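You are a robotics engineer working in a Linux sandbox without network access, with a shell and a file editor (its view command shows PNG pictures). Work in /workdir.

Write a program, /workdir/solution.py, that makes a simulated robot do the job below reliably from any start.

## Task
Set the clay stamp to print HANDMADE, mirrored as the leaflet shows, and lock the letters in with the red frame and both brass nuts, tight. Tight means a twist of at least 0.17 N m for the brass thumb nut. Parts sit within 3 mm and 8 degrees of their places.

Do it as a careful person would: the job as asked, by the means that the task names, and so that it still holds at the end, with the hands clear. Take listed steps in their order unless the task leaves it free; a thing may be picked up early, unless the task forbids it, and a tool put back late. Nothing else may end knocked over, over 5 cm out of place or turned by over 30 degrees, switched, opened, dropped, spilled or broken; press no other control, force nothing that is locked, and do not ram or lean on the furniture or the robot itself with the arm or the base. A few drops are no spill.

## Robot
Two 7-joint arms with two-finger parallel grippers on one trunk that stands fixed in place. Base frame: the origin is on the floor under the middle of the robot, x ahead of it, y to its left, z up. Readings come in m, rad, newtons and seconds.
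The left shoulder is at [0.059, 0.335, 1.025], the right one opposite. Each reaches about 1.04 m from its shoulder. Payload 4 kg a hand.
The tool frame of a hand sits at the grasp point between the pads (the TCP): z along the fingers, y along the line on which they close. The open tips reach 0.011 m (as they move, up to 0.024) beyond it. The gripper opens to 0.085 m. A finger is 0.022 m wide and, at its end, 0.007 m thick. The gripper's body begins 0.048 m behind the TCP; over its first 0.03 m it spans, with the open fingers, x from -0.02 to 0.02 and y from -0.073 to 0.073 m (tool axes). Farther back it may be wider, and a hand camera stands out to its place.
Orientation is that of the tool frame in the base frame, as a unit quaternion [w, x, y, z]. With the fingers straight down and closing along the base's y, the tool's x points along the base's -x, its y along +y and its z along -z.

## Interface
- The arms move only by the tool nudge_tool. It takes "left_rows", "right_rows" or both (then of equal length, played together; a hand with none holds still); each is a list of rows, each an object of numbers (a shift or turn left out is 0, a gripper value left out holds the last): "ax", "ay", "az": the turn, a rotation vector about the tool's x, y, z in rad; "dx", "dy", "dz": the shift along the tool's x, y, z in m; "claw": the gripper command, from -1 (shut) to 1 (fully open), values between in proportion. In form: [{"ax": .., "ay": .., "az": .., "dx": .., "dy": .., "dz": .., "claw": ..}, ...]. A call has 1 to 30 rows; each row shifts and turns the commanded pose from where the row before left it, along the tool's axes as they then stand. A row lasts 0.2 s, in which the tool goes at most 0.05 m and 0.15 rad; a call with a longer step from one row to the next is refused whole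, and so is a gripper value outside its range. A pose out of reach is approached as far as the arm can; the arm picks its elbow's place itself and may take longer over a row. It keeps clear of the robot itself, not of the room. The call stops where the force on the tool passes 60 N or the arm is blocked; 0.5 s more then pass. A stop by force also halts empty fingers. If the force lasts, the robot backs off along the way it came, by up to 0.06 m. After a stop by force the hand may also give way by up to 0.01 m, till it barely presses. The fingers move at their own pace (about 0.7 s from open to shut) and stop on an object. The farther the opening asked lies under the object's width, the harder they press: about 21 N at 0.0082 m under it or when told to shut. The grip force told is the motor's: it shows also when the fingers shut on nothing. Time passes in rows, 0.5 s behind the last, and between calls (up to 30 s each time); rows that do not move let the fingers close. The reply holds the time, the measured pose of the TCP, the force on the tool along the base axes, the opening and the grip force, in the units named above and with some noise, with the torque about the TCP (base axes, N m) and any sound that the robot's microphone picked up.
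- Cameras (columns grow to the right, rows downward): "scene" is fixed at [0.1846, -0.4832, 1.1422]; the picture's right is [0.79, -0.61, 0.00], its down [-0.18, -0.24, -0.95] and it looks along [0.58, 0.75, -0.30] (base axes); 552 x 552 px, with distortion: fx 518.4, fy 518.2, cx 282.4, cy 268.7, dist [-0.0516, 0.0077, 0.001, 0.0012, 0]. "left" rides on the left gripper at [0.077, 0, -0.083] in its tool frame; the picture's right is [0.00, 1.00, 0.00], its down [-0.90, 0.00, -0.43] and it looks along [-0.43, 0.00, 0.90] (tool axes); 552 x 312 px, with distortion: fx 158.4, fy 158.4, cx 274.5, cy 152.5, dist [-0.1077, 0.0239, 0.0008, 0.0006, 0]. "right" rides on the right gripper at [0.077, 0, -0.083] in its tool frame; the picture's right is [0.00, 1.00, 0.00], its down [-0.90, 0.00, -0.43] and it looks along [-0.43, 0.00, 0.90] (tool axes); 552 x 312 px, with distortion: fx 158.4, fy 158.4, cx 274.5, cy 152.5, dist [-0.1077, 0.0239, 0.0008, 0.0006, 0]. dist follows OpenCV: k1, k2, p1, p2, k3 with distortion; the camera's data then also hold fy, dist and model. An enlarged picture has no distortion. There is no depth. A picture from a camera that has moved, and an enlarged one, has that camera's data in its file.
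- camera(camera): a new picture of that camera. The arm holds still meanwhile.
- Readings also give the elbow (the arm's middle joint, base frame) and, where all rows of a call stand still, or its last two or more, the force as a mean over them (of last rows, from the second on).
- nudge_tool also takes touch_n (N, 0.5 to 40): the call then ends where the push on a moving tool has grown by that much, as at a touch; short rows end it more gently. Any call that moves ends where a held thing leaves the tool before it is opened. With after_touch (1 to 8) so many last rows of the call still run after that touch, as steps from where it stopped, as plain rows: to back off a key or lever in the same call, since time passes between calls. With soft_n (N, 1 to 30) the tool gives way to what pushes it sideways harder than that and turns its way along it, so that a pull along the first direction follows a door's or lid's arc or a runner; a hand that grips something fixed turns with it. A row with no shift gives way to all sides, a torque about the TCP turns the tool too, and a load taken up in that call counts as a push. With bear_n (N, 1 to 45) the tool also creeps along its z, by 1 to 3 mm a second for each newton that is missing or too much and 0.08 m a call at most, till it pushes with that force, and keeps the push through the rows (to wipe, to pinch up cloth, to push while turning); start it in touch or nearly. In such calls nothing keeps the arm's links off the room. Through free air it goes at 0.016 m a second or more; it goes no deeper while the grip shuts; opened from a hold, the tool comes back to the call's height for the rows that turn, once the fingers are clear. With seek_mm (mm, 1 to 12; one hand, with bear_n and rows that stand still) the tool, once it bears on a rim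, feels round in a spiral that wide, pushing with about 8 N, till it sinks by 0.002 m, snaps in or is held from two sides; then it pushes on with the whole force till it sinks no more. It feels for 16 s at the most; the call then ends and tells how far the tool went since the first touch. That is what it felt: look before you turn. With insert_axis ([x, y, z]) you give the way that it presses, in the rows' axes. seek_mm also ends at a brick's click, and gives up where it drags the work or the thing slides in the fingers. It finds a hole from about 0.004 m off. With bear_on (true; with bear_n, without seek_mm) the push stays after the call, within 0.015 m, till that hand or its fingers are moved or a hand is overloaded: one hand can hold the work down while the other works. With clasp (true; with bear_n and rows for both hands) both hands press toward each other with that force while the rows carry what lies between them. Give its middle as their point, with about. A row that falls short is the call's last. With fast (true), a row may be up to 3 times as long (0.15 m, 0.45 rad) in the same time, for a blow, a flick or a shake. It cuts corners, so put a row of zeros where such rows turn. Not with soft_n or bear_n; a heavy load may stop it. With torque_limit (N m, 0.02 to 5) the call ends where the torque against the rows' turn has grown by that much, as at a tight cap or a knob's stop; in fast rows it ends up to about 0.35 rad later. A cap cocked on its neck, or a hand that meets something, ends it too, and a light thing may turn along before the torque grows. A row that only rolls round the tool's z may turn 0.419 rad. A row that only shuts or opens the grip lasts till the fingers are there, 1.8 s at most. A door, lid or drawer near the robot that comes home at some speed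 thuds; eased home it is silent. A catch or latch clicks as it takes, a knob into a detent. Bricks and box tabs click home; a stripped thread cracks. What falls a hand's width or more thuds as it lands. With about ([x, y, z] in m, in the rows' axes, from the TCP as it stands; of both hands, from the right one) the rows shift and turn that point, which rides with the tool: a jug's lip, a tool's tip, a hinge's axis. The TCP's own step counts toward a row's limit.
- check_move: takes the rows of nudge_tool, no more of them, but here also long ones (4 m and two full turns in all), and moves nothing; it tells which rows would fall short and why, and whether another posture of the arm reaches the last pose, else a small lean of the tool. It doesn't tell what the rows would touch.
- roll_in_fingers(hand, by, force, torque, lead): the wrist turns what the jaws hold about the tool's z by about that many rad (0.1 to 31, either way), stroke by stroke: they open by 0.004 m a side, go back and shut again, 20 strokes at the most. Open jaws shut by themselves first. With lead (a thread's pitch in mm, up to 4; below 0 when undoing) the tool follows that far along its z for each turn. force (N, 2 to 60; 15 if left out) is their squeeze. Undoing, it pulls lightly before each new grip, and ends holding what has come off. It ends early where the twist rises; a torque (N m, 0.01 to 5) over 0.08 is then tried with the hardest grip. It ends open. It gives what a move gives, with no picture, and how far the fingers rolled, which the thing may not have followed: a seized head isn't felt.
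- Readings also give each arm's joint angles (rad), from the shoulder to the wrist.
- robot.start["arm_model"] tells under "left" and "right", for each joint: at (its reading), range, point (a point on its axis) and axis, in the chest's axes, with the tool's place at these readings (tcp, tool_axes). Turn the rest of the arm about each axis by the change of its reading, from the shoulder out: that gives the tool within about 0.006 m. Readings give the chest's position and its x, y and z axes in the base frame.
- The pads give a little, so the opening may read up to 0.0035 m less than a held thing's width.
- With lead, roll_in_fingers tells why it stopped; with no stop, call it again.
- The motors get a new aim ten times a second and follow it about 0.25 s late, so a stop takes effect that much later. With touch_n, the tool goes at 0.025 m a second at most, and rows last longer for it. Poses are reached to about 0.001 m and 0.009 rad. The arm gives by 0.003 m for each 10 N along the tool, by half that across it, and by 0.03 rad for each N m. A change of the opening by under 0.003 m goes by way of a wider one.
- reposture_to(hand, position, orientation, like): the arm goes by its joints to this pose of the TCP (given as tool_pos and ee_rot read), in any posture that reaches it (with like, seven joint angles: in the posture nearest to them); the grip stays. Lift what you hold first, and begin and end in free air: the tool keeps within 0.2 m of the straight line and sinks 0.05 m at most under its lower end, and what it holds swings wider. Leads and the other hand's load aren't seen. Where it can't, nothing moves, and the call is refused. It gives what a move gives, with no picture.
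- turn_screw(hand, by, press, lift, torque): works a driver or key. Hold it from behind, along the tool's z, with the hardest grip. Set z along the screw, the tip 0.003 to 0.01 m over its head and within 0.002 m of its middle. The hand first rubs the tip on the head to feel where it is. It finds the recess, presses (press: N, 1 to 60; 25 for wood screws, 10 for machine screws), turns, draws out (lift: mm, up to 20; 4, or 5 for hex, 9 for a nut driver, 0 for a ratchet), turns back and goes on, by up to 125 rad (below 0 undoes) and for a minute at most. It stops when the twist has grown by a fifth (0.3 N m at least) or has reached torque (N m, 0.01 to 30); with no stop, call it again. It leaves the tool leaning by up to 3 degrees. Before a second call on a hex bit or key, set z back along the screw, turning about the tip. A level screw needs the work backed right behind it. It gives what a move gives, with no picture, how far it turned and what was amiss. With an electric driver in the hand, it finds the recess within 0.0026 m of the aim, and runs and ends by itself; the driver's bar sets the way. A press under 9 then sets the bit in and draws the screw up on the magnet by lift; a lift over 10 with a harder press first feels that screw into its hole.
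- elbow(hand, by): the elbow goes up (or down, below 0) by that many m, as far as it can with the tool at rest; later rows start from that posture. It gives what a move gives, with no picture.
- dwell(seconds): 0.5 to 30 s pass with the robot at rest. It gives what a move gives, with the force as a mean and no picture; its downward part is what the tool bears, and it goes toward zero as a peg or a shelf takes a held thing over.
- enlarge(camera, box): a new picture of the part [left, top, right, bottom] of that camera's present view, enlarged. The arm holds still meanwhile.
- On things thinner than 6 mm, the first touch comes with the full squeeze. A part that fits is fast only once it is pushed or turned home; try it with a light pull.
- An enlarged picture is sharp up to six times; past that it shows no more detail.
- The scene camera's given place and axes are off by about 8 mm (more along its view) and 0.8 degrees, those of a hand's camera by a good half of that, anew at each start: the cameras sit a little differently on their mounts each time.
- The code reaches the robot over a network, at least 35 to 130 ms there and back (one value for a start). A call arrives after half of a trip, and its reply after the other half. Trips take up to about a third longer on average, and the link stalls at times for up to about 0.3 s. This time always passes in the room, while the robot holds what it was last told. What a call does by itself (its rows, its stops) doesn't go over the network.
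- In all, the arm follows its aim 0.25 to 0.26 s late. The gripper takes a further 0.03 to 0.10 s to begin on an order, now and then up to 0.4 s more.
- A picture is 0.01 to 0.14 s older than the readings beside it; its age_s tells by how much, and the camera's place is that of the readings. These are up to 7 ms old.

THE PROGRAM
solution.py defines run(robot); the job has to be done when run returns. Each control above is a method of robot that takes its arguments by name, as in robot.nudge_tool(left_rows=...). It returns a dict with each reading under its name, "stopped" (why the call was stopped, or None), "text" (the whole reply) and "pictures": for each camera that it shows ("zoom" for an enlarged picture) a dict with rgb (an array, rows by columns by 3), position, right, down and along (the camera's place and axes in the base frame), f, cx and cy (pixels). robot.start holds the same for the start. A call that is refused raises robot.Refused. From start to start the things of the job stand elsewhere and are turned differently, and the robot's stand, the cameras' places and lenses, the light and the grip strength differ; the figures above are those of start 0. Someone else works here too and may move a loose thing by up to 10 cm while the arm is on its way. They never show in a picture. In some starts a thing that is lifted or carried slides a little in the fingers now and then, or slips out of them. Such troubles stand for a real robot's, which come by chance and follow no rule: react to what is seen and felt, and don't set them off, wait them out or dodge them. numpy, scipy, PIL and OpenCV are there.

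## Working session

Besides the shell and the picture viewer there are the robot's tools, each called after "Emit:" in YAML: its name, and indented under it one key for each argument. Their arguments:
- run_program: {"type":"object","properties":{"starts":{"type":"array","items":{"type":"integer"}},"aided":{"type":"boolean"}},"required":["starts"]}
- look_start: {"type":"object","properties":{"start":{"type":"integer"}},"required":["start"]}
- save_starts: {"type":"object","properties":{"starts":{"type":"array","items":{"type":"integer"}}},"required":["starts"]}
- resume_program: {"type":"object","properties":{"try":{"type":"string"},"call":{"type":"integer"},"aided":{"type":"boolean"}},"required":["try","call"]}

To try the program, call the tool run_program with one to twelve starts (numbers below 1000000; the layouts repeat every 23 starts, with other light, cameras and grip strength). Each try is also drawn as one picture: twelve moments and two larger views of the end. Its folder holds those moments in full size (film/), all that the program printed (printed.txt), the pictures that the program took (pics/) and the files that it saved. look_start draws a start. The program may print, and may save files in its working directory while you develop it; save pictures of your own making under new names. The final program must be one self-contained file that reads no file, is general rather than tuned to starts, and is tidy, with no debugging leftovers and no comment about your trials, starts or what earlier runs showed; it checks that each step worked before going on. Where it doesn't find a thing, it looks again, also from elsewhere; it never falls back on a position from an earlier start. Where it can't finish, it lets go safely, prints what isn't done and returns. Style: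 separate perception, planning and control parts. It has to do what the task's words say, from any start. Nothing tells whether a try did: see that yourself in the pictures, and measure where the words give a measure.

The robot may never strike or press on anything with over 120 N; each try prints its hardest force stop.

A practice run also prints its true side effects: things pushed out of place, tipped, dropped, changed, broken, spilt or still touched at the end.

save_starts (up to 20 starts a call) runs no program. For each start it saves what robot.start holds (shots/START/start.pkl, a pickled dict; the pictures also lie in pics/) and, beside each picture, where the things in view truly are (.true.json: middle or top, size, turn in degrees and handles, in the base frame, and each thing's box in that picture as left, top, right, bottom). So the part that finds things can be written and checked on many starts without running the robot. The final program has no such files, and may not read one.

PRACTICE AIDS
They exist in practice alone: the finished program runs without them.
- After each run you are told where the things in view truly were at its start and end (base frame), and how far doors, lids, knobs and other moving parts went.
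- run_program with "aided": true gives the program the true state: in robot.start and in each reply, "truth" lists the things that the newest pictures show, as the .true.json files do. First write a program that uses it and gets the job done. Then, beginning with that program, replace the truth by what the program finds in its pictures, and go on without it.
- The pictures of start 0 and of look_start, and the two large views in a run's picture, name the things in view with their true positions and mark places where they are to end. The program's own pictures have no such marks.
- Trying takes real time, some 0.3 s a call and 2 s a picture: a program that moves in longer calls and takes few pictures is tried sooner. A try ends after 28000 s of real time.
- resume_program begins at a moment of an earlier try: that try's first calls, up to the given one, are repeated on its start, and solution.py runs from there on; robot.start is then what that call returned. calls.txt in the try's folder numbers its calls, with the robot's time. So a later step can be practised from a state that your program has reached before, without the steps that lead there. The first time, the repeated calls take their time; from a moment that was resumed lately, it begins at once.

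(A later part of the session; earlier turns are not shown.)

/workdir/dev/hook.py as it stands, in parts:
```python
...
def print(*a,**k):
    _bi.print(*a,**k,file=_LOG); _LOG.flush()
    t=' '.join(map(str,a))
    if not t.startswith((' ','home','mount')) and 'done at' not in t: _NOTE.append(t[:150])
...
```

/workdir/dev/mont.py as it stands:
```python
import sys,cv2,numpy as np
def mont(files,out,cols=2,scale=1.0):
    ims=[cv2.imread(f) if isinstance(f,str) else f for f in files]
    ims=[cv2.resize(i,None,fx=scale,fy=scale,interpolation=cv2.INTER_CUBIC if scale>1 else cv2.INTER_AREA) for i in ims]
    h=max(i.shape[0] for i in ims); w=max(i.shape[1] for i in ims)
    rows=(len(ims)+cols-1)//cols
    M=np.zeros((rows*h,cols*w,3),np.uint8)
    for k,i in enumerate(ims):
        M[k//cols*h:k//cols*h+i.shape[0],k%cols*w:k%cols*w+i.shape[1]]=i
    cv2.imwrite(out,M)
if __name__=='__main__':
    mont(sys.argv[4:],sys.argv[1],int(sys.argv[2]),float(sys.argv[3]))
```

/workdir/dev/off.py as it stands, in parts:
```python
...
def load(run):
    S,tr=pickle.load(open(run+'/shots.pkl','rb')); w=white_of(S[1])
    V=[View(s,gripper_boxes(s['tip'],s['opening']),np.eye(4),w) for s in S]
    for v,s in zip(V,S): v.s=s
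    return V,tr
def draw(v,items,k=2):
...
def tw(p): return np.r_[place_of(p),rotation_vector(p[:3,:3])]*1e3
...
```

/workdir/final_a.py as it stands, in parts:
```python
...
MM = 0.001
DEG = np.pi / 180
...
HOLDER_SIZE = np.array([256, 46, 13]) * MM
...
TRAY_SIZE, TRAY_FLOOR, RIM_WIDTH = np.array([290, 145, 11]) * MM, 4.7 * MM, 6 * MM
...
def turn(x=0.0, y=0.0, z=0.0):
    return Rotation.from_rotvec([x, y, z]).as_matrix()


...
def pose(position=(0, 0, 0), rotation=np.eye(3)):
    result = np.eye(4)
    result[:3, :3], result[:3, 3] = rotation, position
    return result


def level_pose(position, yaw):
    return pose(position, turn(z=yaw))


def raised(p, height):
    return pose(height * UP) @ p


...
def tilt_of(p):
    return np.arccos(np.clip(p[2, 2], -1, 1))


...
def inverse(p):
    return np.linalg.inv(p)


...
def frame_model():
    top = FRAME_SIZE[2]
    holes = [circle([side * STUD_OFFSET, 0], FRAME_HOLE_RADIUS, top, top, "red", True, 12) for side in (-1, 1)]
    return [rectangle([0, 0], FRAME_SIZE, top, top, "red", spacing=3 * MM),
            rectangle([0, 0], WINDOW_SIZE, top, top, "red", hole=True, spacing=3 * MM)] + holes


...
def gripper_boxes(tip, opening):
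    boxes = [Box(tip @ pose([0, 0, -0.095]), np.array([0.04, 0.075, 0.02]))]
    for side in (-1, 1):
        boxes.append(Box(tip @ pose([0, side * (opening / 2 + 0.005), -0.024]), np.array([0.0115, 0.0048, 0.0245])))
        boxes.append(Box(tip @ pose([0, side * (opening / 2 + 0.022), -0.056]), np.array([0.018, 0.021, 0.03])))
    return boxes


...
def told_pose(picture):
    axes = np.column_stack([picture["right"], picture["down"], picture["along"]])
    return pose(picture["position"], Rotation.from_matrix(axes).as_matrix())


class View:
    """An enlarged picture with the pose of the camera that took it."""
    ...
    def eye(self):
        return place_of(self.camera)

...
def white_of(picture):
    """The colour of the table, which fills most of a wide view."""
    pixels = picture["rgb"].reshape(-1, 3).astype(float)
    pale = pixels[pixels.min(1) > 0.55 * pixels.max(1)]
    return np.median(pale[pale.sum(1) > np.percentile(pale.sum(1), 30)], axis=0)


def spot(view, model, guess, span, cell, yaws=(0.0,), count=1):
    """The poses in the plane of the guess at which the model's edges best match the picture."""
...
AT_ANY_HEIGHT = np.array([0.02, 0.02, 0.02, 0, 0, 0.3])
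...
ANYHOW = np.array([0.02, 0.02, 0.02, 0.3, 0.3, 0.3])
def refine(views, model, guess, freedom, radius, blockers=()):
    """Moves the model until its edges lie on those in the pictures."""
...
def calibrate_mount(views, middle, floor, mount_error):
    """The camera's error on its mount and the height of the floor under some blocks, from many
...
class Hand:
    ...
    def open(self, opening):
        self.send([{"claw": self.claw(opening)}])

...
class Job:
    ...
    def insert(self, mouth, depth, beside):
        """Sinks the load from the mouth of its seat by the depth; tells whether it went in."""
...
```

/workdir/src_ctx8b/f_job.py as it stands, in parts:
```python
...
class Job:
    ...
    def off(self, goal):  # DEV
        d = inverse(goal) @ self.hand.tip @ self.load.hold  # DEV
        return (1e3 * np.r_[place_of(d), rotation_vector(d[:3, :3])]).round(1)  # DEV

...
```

View /tmp/m50.png

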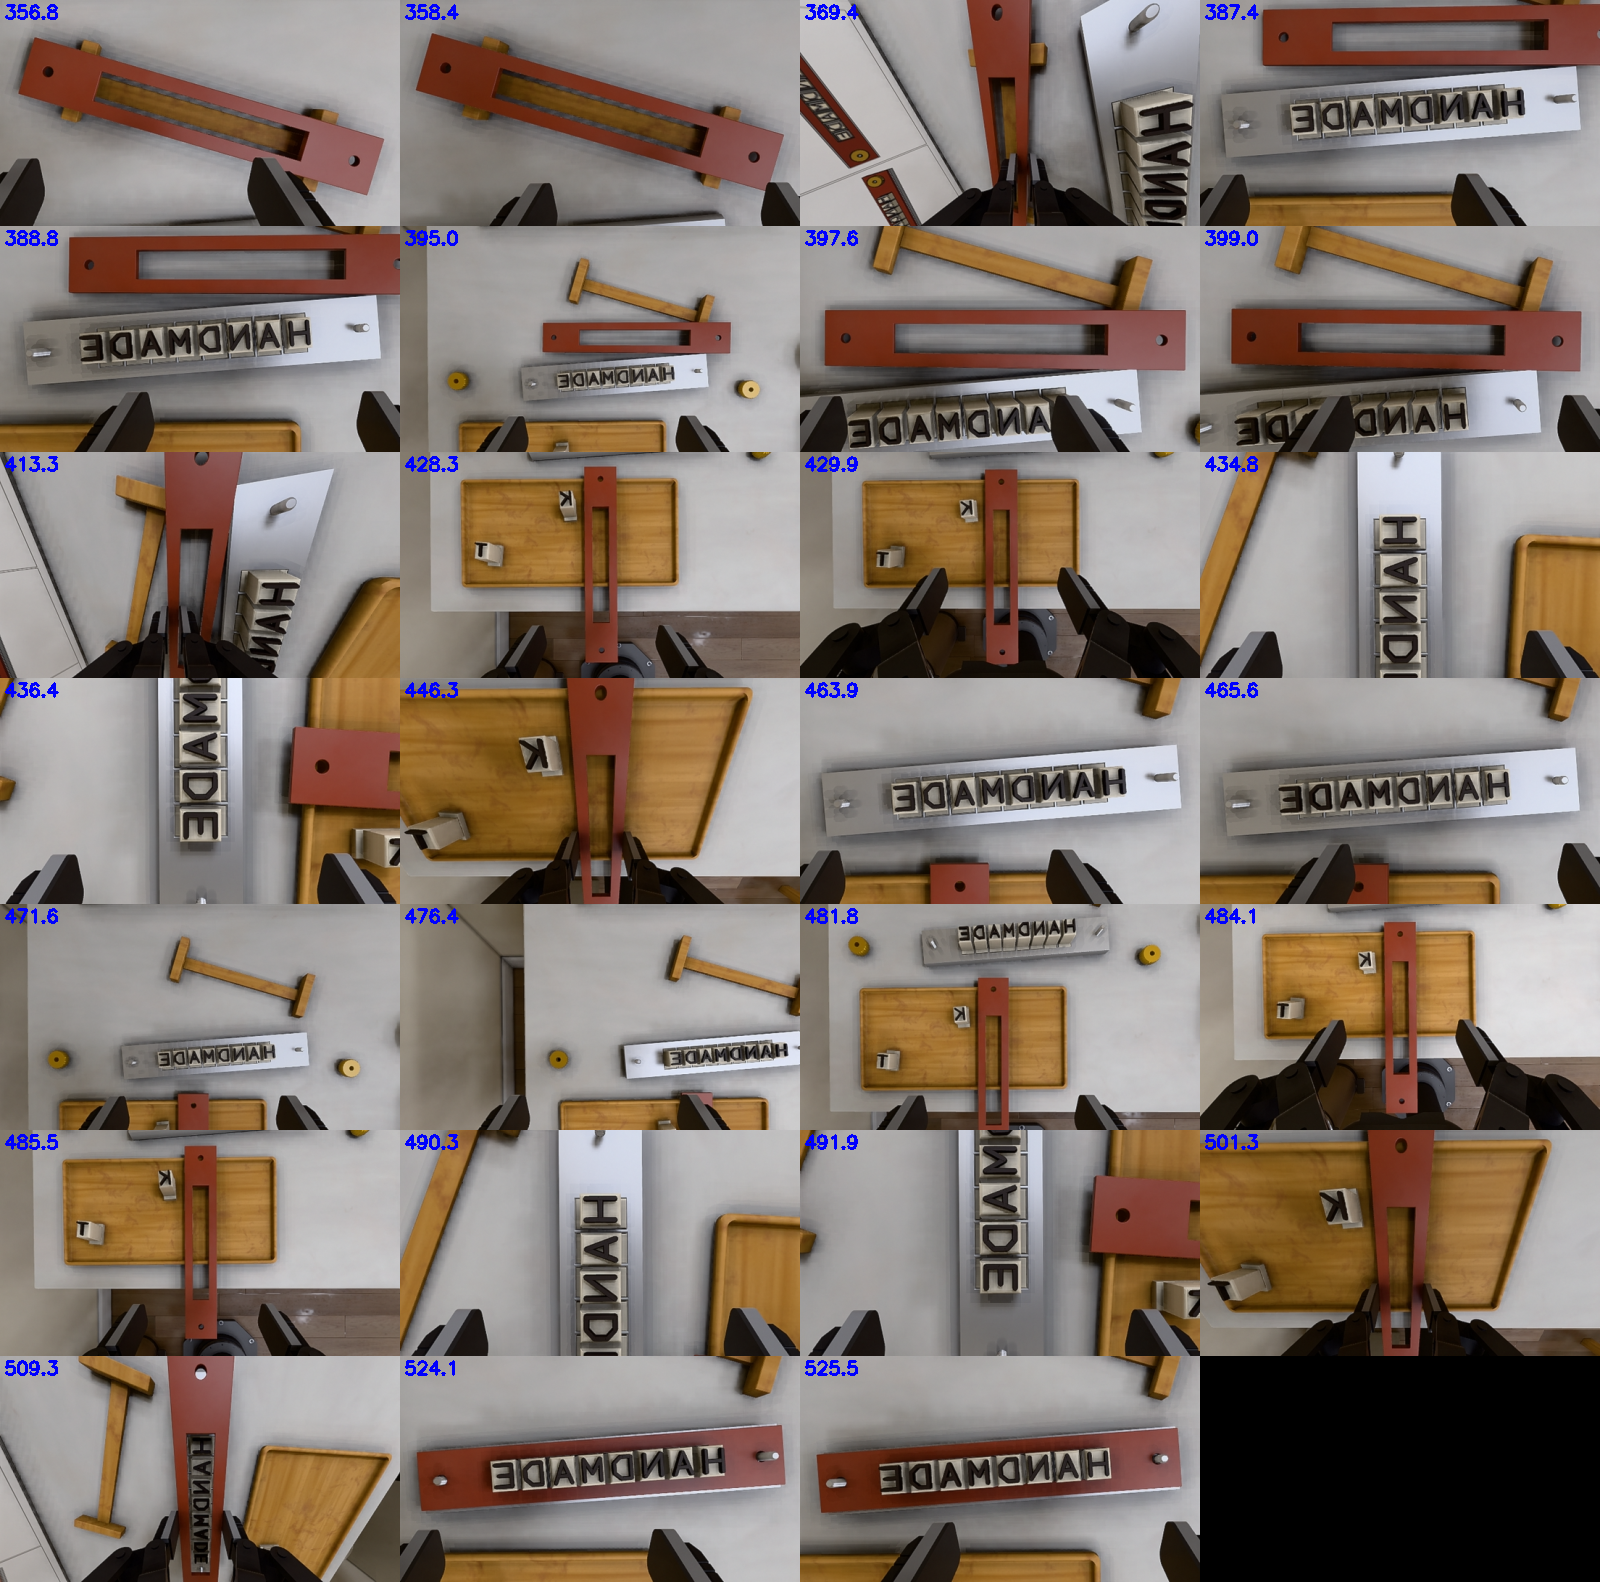

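View /tmp/m48.png

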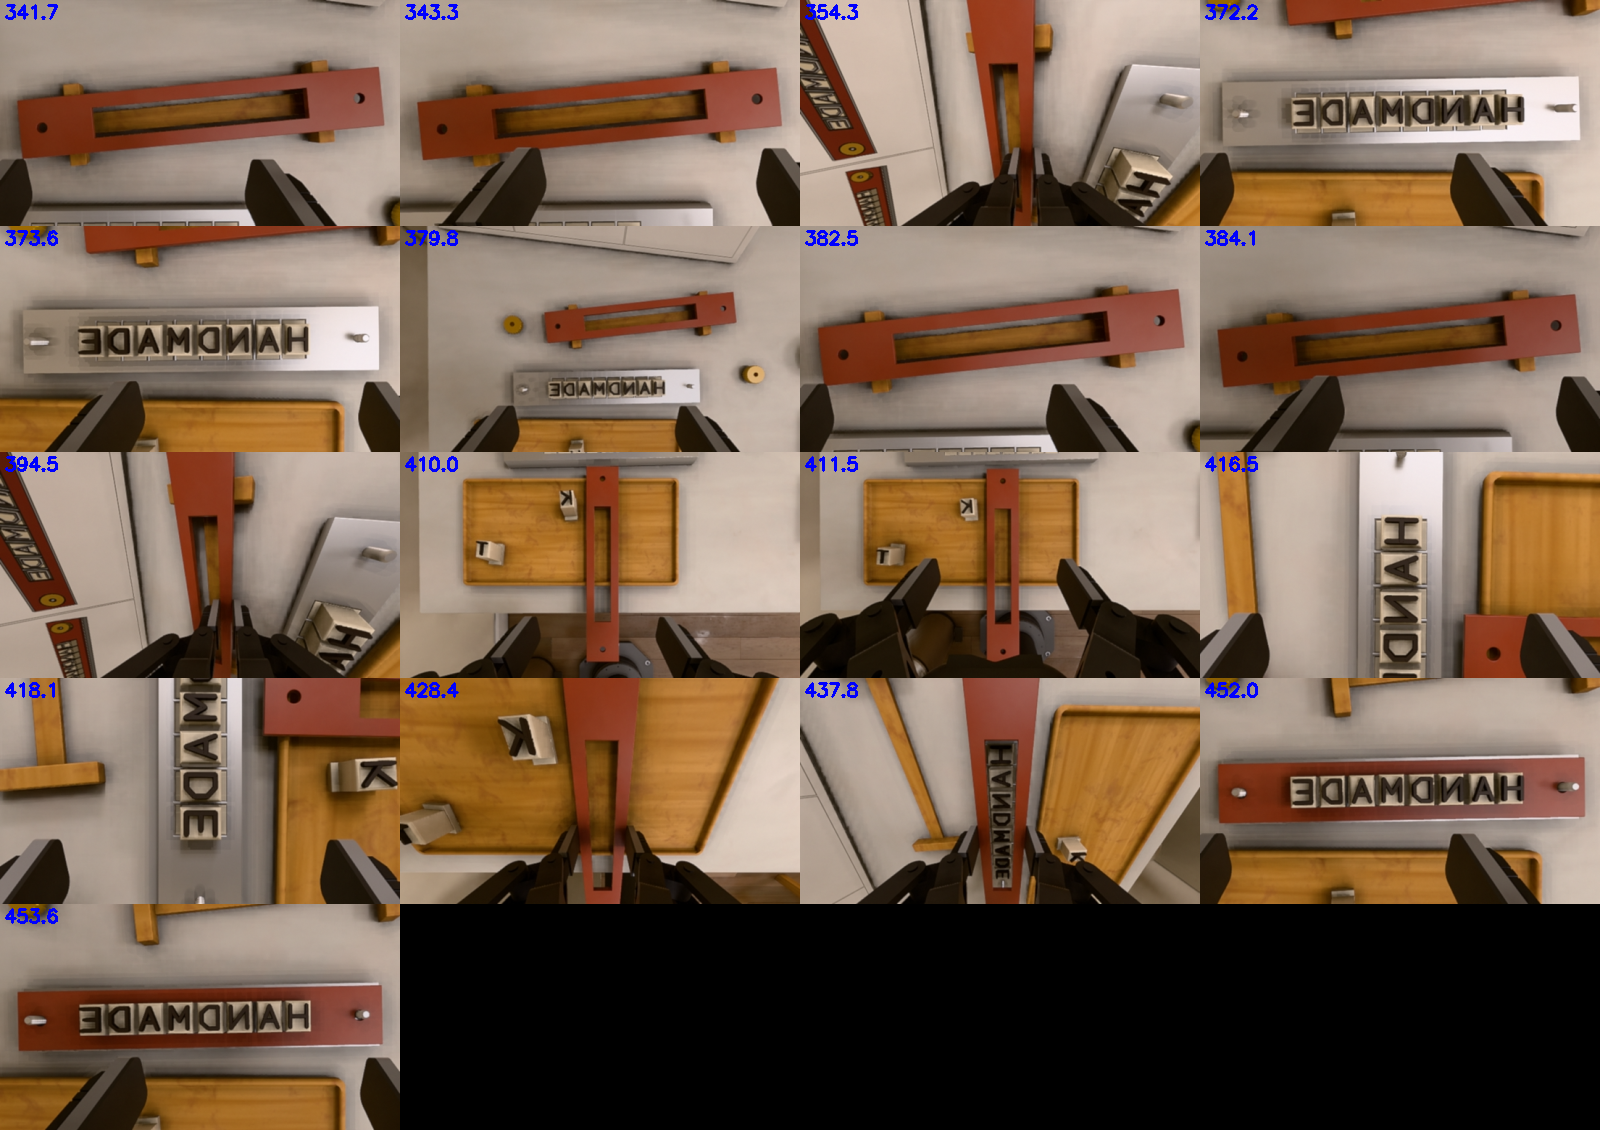

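View /tmp/m49.png

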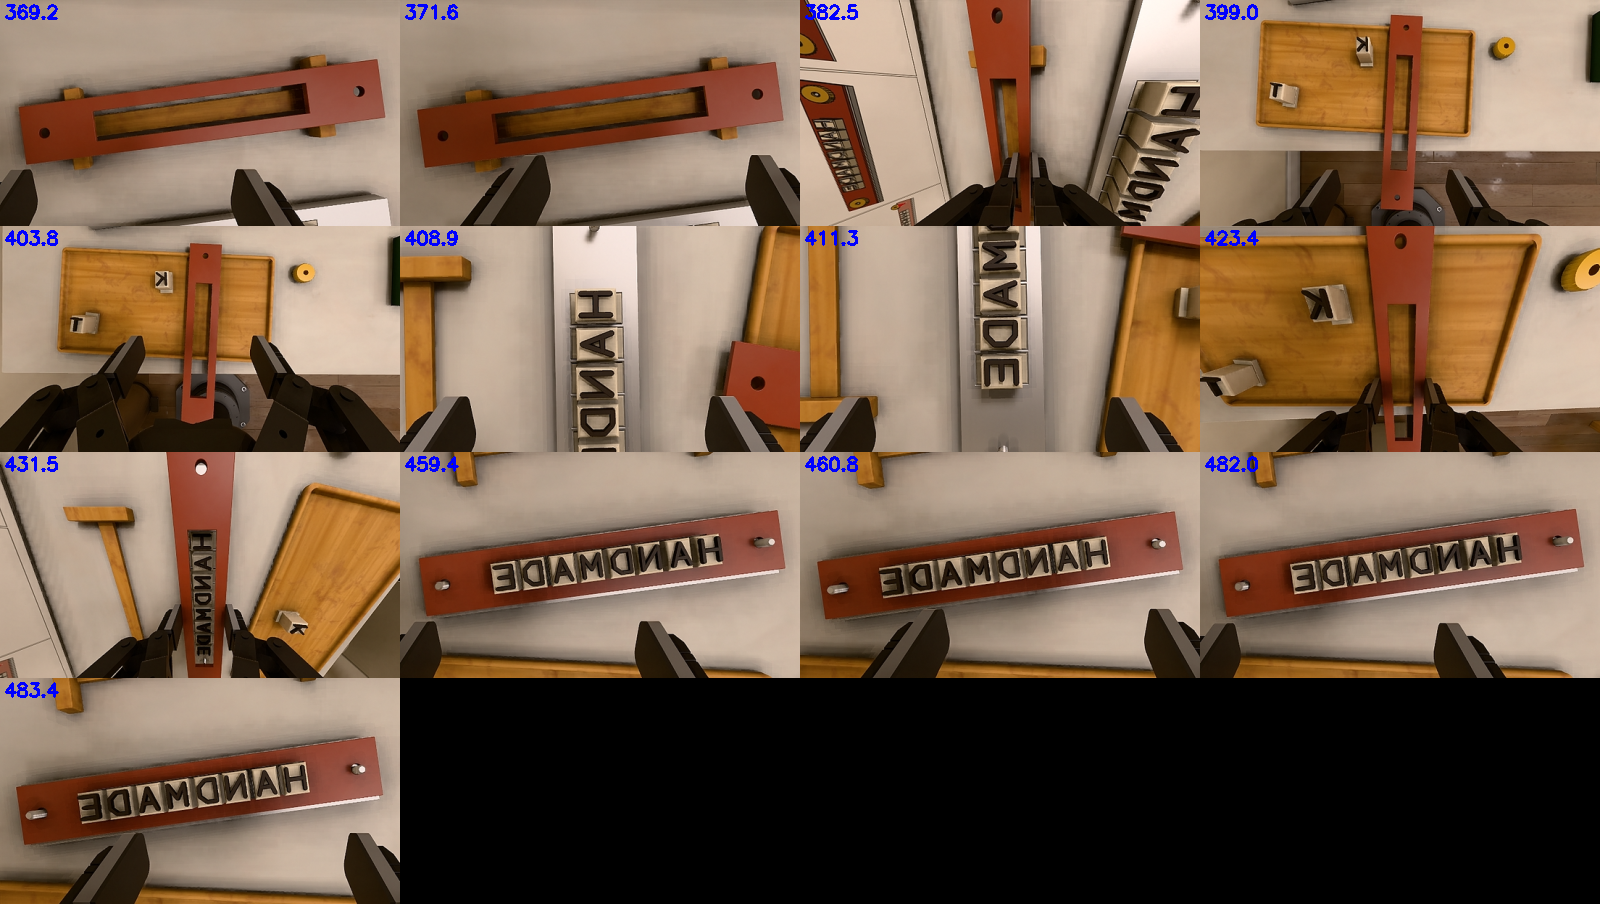

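```bash
cd /workdir && cat runs/039_start49/pics/$(ls runs/039_start49/pics | grep zoom.json | head -1); echo; cat dev/off.py | head -40; grep -h "^  frame " runs/032*/log.txt | awk '{print}' | grep "0.75[0-9]*\]" | head -60
```

```text
{"position": [0.58, 0.0998, 1.0284], "right": [-0.005, -1.0, 0.0029], "down": [-1.0, 0.005, -0.0041], "along": [0.0041, -0.003, -1.0], "f": 276.8, "cx": 278.7, "cy": 207.1, "age_s": 0.022}
import sys,pickle,time
sys.path.insert(0,'/workdir/dev')
from mont import mont
for f in ('a_head','b_perception'): exec(open(f'/workdir/src/{f}.py').read())
np.set_printoptions(linewidth=200,suppress=True,precision=2)
def load(run):
    S,tr=pickle.load(open(run+'/shots.pkl','rb')); w=white_of(S[1])
    V=[View(s,gripper_boxes(s['tip'],s['opening']),np.eye(4),w) for s in S]
    for v,s in zip(V,S): v.s=s
    return V,tr
def draw(v,items,k=2):
    im=cv2.resize(v.s['rgb'][...,::-1],None,fx=k,fy=k,interpolation=cv2.INTER_CUBIC)
    for model,p in items:
        for o in model:
            P,_,_=o.seen_from(v.eye,p)
            if not len(P): continue
            s=v.sees(P)
            for q,ok in zip((v.project(P)+.5)*k-.5,s):
                if abs(q).max()<1e4: cv2.circle(im,tuple(q.round().astype(int)),1,(0,255,0) if ok else (255,0,0),-1)
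    return im
def tw(p): return np.r_[place_of(p),rotation_vector(p[:3,:3])]*1e3
def tp(t,z): return level_pose(np.r_[t['centre'][:2],z],t['yaw']*DEG)
def err(p,q): return np.r_[(place_of(p)-place_of(q))*1e3,wrap(yaw_of(p)-yaw_of(q))/DEG]
def load2(run):
    S=pickle.load(open(run+'/shots.pkl','rb')); V=[]
    for s in S:
        s['rgb']=cv2.imdecode(s['rgb'],1)
        v=View(s,gripper_boxes(s['tip'],s['opening']),s['error'],s['white']); v.s=s; V.append(v)
    return V
  frame [0.8543 0.1048 0.7531] [  0.15  -0.17 -82.26] 0.21 0.98 630
  frame [0.558  0.0647 0.7507] [0.53 0.27 2.18] 0.59 1.0 584
  frame [0.7512 0.1126 0.7525] [ -0.03   0.16 -81.34] 0.15 0.79 506
  frame [0.8564 0.1387 0.7534] [  -0.35   -0.22 -103.62] 0.35 0.98 578
  frame [0.5558 0.0647 0.7511] [0.24 0.13 2.6 ] 0.27 1.0 563
  frame [0.7389 0.1375 0.7526] [ -0.37   0.   -83.4 ] 0.34 0.82 525
  frame [0.8574 0.0821 0.7532] [  0.19   0.08 -89.58] 0.19 0.98 642
  frame [0.7474 0.1169 0.7528] [  0.51  -0.18 -96.29] 0.48 0.8 513
  frame [0.8244 0.1108 0.7534] [  0.5   -0.16 -95.67] 0.47 0.98 624
  frame [0.5469 0.094  0.7515] [ 0.63  0.07 -4.28] 0.63 1.0 557
  frame [0.7345 0.1176 0.7529] [  0.23  -0.03 -87.09] 0.21 0.83 536
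  frame [0.8368 0.0537 0.7534] [ -0.28  -0.05 -90.58] 0.25 0.97 617
  frame [0.5523 0.0789 0.7512] [ 0.48  0.3  -6.5 ] 0.57 1.0 520
  frame [0.7592 0.1332 0.7527] [ -0.23  -0.02 -92.01] 0.21 0.82 519
  frame [0.8499 0.1395 0.7539] [   0.01   -0.2  -108.91] 0.17 0.99 565
  frame [0.548  0.1058 0.7513] [0.36 0.2  2.53] 0.41 1.0 560
  frame [0.8367 0.1423 0.7526] [  0.06  -0.23 -96.72] 0.21 0.97 597
  frame [0.5582 0.0631 0.7504] [0.15 0.43 2.49] 0.45 0.99 549
  frame [0.7501 0.1271 0.7522] [ -0.29   0.08 -89.16] 0.27 0.8 506
  frame [0.8321 0.1911 0.7535] [  0.28  -0.1  -96.04] 0.26 0.98 620
  frame [0.5611 0.0299 0.7512] [ 0.09  0.32 -5.58] 0.33 1.0 563
  frame [0.8341 0.0522 0.7531] [  0.1   -0.06 -83.61] 0.11 0.99 606
  frame [0.5558 0.0537 0.7505] [0.11 0.49 3.87] 0.5 1.0 519
  frame [0.5602 0.0871 0.7511] [ 0.5   0.3  -5.95] 0.58 0.99 500
  frame [0.7449 0.0926 0.7524] [  0.14   0.17 -91.96] 0.2 0.77 484
  frame [0.8636 0.1117 0.7536] [ -0.61   0.44 -58.11] 0.72 0.99 482
  frame [0.5501 0.0754 0.7508] [ 0.25  0.06 -1.08] 0.26 1.0 473
  frame [0.7255 0.1217 0.7524] [  0.38  -0.05 -91.67] 0.34 0.8 499
  frame [0.8524 0.0801 0.7533] [ -0.07  -0.07 -81.66] 0.09 0.98 610
  frame [0.5473 0.0544 0.7507] [-0.29  0.47  0.8 ] 0.56 1.0 526
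  frame [0.726  0.0819 0.7527] [ -0.3   -0.08 -91.  ] 0.28 0.86 558
```

```bash
cd /workdir && cat > dev/chk49.py <<'EOF'
import sys,glob,json
sys.path.insert(0,'/workdir/dev')
exec(open('/workdir/dev/off.py').read())
def shots(run):
    calls=[l.split() for l in open(f'{run}/calls.txt')]
    en=[float(c[1]) for c in calls if c[3]=='enlarge']
    out=[]
    for t,p in zip(en,sorted(glob.glob(f'{run}/pics/*_zoom.png'))):
        s=json.load(open(p[:-3]+'json')); s['rgb']=cv2.imread(p)[...,::-1].copy(); s['t']=t; out.append(s)
    return out
mount=pose([0.077,0,-0.083-0.024],Rotation.from_matrix(np.array([[0,1,0],[-0.9026,0,-0.4305],[-0.4305,0,0.9026]]).T).as_matrix())
def mk(s,err,w,op=0.085):
    v=View(s,gripper_boxes(told_pose(s)@inverse(mount),op),err,w); v.s=s; return v
if __name__=='__main__':
    S=shots('runs/039_start49'); w=white_of(S[0])
    print([s['t'] for s in S[:16]])
    V=[mk(s,np.eye(4),w) for s in S[1:11]]
    err,floor,sc,used=calibrate_mount(V,np.array([0.594,0.11,0.775]),0.7447,np.eye(4)); print(tw(err),floor,sc,used)
    seat=level_pose([0.741,0.092,floor-TRAY_FLOOR+HOLDER_SIZE[2]],-82.5*DEG); ims=[]
    for ts in ((459.4,460.8),(482.0,483.4)):
        views=[mk(s,err,w) for s in S if s['t'] in ts]
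        for height, tilt in product(np.array([0, 8]) * MM, np.array([0, 25, -25]) * DEG):
            start = raised(seat, height) @ pose(rotation=turn(x=tilt))
            (_, rough), = spot(views[0], frame_model(), start, 20 * MM, MM, np.arange(-5, 5.1) * DEG)
            for freedom, radius in ((AT_ANY_HEIGHT, 4 * MM), (ANYHOW, 4 * MM)):
                rough = refine(views, frame_model(), rough, freedom, radius).pose
            fit=refine(views, frame_model(), rough, ANYHOW, 2 * MM)
            print(ts,height,round(tilt/DEG),tw(inverse(seat)@fit.pose),round(tilt_of(fit.pose)/DEG,2),round(fit.agreement,2),fit.count)
        ims+=[draw(v,[]) for v in views]
    mont(ims,'/tmp/a.png',2,0.75)
EOF
python3 dev/chk49.py
```

```text
[12.3, 14.9, 16.7, 20.3, 26.9, 34.6, 38.0, 42.6, 46.4, 51.5, 55.9, 65.3, 70.0, 72.1, 74.3, 85.3]
[ 3.73  0.56 -0.09  1.03 -5.31  1.08] 0.7441391602987937 0.00010537343342780314 10
(459.4, 460.8) 0.0 0 [  1.     1.06  -0.06 -29.17   1.45   6.76] 1.67 0.8 489
(459.4, 460.8) 0.0 25 [  1.     1.06  -0.06 -29.18   1.45   6.76] 1.67 0.8 489
(459.4, 460.8) 0.0 -25 [  1.     1.06  -0.06 -29.08   1.45   6.76] 1.67 0.8 489
(459.4, 460.8) 0.008 0 [  1.     1.06  -0.06 -29.19   1.45   6.76] 1.67 0.8 489
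(459.4, 460.8) 0.008 25 [  1.     1.06  -0.06 -29.18   1.45   6.76] 1.67 0.8 489
(459.4, 460.8) 0.008 -25 [  1.     1.06  -0.06 -29.08   1.45   6.76] 1.67 0.8 489
(482.0, 483.4) 0.0 0 [  1.11   1.09   0.07 -13.95   2.53   6.7 ] 0.81 0.79 481
(482.0, 483.4) 0.0 25 [  1.11   1.09   0.07 -13.96   2.53   6.7 ] 0.81 0.79 481
(482.0, 483.4) 0.0 -25 [  1.11   1.09   0.07 -13.95   2.53   6.7 ] 0.81 0.79 481
(482.0, 483.4) 0.008 0 [  1.11   1.09   0.07 -13.95   2.53   6.7 ] 0.81 0.79 481
(482.0, 483.4) 0.008 25 [  1.11   1.09   0.07 -13.96   2.53   6.7 ] 0.81 0.79 481
(482.0, 483.4) 0.008 -25 [  1.11   1.09   0.07 -13.96   2.53   6.7 ] 0.81 0.79 481
```

View /tmp/a.png

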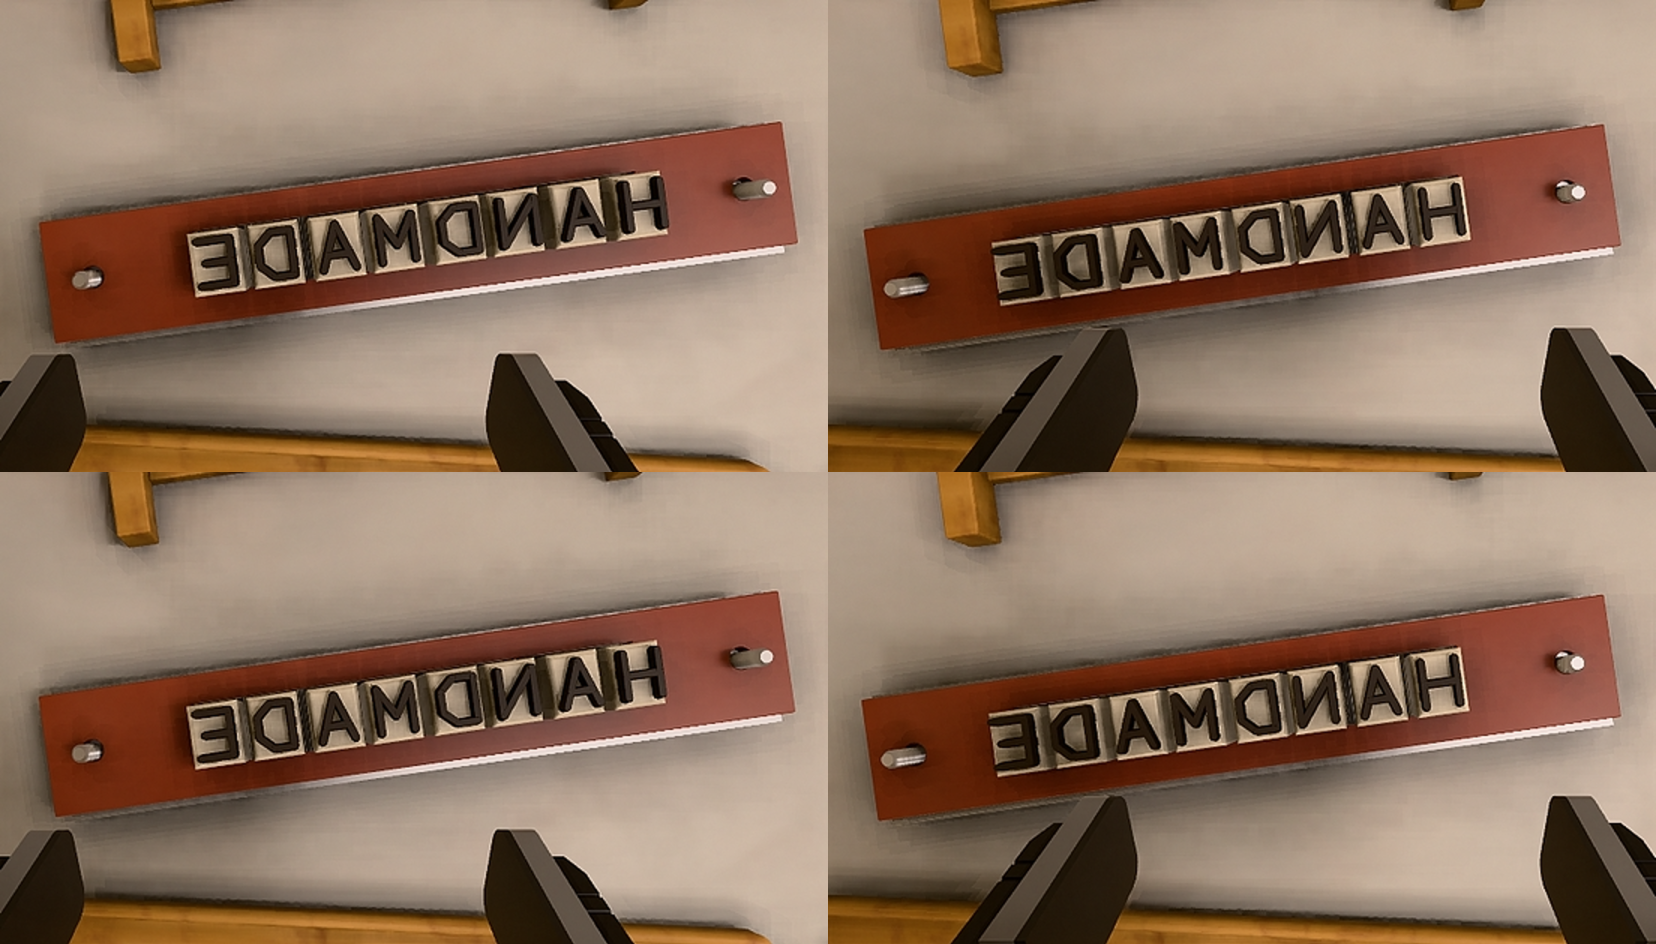

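```bash
cd /workdir && sed -n '/def tipping/,/def free_lane/p' src/c_planning.py; grep -l "left the tool\|slipped\|has slid" runs/*/log.txt runs/*/printed.txt 2>/dev/null | tr '\n' ' '; grep -h "left the tool\|slipped\|has slid" runs/*/log.txt | cut -c1-120 | sort | uniq -c
```

```text
    def tipping(self, solid, fallen):
        """A grasp on a fallen part, the part's pose in it, and the pose to put it down in: upright if
        one turn of the hand can do that, else on its side or upside down. None if there is no room."""
        options, leans = [], np.linspace(self.LEAST_LEAN, self.MOST_LEAN, 10)
        for grip, skew in product(solid.grips, (0, 20 * DEG, -20 * DEG)):
            part = self.squared(solid, fallen, grip, skew)
            ahead, across, up = (part @ grip.pose)[2, :3]
            tilt = np.arctan2(-ahead, up)
            for rest, lean in product(np.array([0, -90, 90, 180]) * DEG, leans):
                wanted = lean + wrap(tilt - rest)
                final = np.clip(wanted, self.LEAST_LEAN, self.MOST_LEAN)
                if abs(across) < 0.6 and abs(wanted - final) < 17 * DEG:
                    axes = grip.pose[:3, :3] @ Posture(0, lean + tilt).rotation()
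                    still_off = tilt_of(Posture(0, wanted).rotation() @ axes.T) + abs(across) + abs(wanted - final)
                    strain = max(abs(lean - 10 * DEG), abs(final - 10 * DEG))
                    plays = [5.5 * MM] if skew else [5 * MM, 2.5 * MM]
                    options.append((3 * still_off + strain + 30 * abs(skew), part, grip, axes, final, plays))
        for _, part, grip, axes, final, plays in sorted(options, key=lambda option: option[0]):
            tip = self.tip_on(solid, part, grip, axes, final)
            for play in plays if tip is not None else ():
                grasp = Grasp(part @ tip, grip.width + 2 * play, grip.width)
                if self.manages(grasp, part) and (goal := self.resting_place(solid, part, grasp, final)) is not None:
                    return grasp, part, goal
        return None

    def frame_grasp(self, frame):
        """A level grasp across the frame's middle with which it can go onto the holder, if there is one."""
        under = min(frame[2, 3] - self.scene.floor_at(place_of(frame)) - MM, 2.5 * MM)
        for lean in np.arange(0, 26, 2.5) * DEG:
            for way in (frame, frame @ level_pose([0, 0, 0], np.pi)):
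                height = FINGER_HALF_WIDTH * np.sin(lean) - under
                grasp = Grasp(way @ Posture(0, lean).at([0, 0, height]), FRAME_SIZE[1] + 10 * MM, FRAME_SIZE[1])
                placed = self.scene.frame_seat() @ inverse(way) @ grasp.tip
                if self.reaches(grasp.tip) and self.reaches(placed, rise=0.05) and self.room(grasp, frame) > 0.5 * MM:
                    return grasp, way
        return None, frame

    def rail_grasp(self, frame, goal):
        """The least tilted grasp on one of the frame's rails with which it can be laid at the goal."""
        rail, middle = (FRAME_SIZE[1] - WINDOW_SIZE[1]) / 2, (FRAME_SIZE[1] + WINDOW_SIZE[1]) / 4
        ways = (frame, frame @ level_pose([0, 0, 0], np.pi))
        leans, rolls = np.array([0, 20, 35]) * DEG, np.arange(0, 46, 1.5) * DEG
        for lean, along, roll, way, side, inward in product(leans, (0, 0.035, -0.035), rolls, ways, (1, -1), (1, -1)):
            place = [along, -side * middle, FRAME_SIZE[2] / 2 + FINGER_HALF_WIDTH * np.sin(lean)]
            tip = way @ Posture(0, lean, inward * side * roll).at(place) @ pose([0, 0, 3.5 * MM])
            lift = max(self.scene.table + 0.8 * MM - apply(tip, gripper_points(20 * MM))[:, 2].min(), 0)
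            grasp = Grasp(raised(tip, lift), 20 * MM, rail * np.cos(roll) + FRAME_SIZE[2] * np.sin(roll))
            reached = self.reaches(grasp.tip) and self.reaches(goal @ inverse(way) @ grasp.tip)
            if lift < 3.7 * MM and reached and self.room(grasp, frame) > 0.7 * MM:
                return grasp, way
        return None, frame

    def free_lane(self):
runs/022_start9/log.txt runs/023_start9/log.txt runs/027_start17/log.txt runs/027_start3/log.txt runs/030_start6/log.txt runs/031_start16/log.txt runs/016_start4/printed.txt runs/022_start9/printed.txt runs/027_start17/printed.txt runs/027_start3/printed.txt runs/030_start6/printed.txt runs/031_start16/printed.txt runs/039_start48/printed.txt runs/039_start50/printed.txt       1     raise Trouble("the part has slid in the fingers")
      1 <run_path>.Trouble: the part has slid in the fingers
      1 frame: a move was cut short (stopped in row 4 (left hand): the held thing left the tool; the commanded pose is now the m
      1 frame: the part has slid in the fingers
      1 left nut: a move was cut short (stopped in row 2 (left hand): the held thing left the tool; the commanded pose is now th
      1 nut2: the part has slid in the fingers
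      1 right nut: the part has slipped out
      1 stopped in row 7 (left hand): the held thing left the tool; the commanded pose is now the measured one
```

```bash
cd /workdir && python3 - <<'EOF'
import glob,re,numpy as np
for f in sorted(glob.glob('runs/03[12]_*/log.txt')):
    L=open(f).read().split('\n'); out=[]; cur=[]
    for l in L:
        m=re.match(r'  slide \[(.*)\] (\S+) (\S+) (\S+)',l)
        if m:
            v=np.array(m[1].split(),float); cur.append(f"{v[0]:.1f},{v[1]:.1f},{v[2]:.1f}")
        m=re.match(r'  touch (\S+)',l)
        if m: cur.append('t'+m[1])
        if re.match(r'(letter|frame|left nut|right nut)',l):
            big=any(abs(float(x))>1.6 for c in cur for x in c.lstrip('t').split(','))
            if big or l.startswith('frame'): out.append(l.split(':')[0]+(' !' if 'done' not in l else '')+' '+' '.join(cur))
            cur=[]
    print(f[5:17],' | '.join(out))
EOF
```

```text
031_start11/ frame ! 0.4,1.3,-1.7 | frame !  | frame !  | frame !  | frame ! 
031_start12/ frame ! -0.3,0.9,-1.6 -0.2,-0.1,-0.6 | frame -0.1,0.1,0.3 -0.6,-0.1,-1.0 0.1,0.1,-0.4
031_start13/ letter 4 (D) 0.5,-0.3,0.0 t1.7 -0.2,-0.2,0.0 | letter 6 (A) -0.4,0.3,0.0 -0.2,0.3,0.0 t3.8 0.1,0.4,0.0 | letter 7 (D) 0.8,-0.4,0.0 t2.9 -0.3,-0.2,-0.0 | frame 0.6,1.1,-1.6 -0.4,-0.2,-0.8 0.1,0.1,-0.3
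031_start16/ frame ! 1.0,0.8,0.6 | frame ! -1.4,0.9,4.8 | frame -0.3,0.3,2.5 -0.7,0.3,-0.6 0.3,-0.0,-0.3 | right nut 0.1,-0.4,0.0 t-3.3 0.4,-0.3,-0.0
031_start19/ frame -0.8,1.2,-1.6 -0.0,0.0,-0.8 0.1,0.0,-0.8
031_start2/l frame ! 0.7,1.2,-1.3 -1.1,0.3,-0.8 | frame -0.6,0.4,0.5 0.0,-0.0,-0.2
031_start20/ 
031_start4/l frame 0.6,1.7,-2.1 -0.0,0.1,-0.7 -0.0,0.0,-0.3
032_start32/ frame 0.4,1.0,-1.6 -0.3,0.0,-0.3 0.3,0.0,-0.6
032_start33/ frame 0.1,1.6,-2.2 0.3,0.2,-1.0 0.1,0.1,-0.1
032_start34/ frame 0.0,0.9,-1.1 -0.6,0.2,-0.3 -0.0,0.0,-0.6
032_start35/ frame 0.8,1.1,-1.7 -0.3,0.1,-0.7 0.1,0.0,-0.4
032_start36/ frame 0.4,1.8,-2.1 -0.3,0.4,-1.4 0.2,0.1,-0.6
032_start37/ letter 2 (A) -0.1,0.2,-0.0 t1.8 0.1,0.2,0.0 | letter 4 (D) 0.3,-0.3,-0.0 t1.7 -0.3,-0.1,-0.0 | letter 7 (D) -0.2,-0.2,-0.0 t3.2 -0.2,-0.3,0.0 | frame 1.1,1.3,-2.4 -0.3,-0.1,-0.4 0.1,0.0,-0.6
032_start38/ frame 0.5,0.7,-1.2 -0.4,-0.0,-0.6 0.1,0.1,-0.7
032_start39/ frame -0.2,0.2,-0.1 0.3,-0.2,-0.7 0.1,0.0,-0.2
032_start40/ frame 0.2,1.2,-1.9 -0.4,0.1,-0.6 0.2,0.0,-0.6
032_start41/ frame 0.9,0.8,-1.3 0.3,-0.0,-0.8 0.1,0.0,-1.0
032_start42/ frame -0.6,1.3,-1.6 -0.7,0.2,-0.0 0.1,0.0,-0.8
032_start43/ frame -0.2,0.9,-1.3 -0.5,0.2,-0.5 0.1,0.1,-0.1
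```

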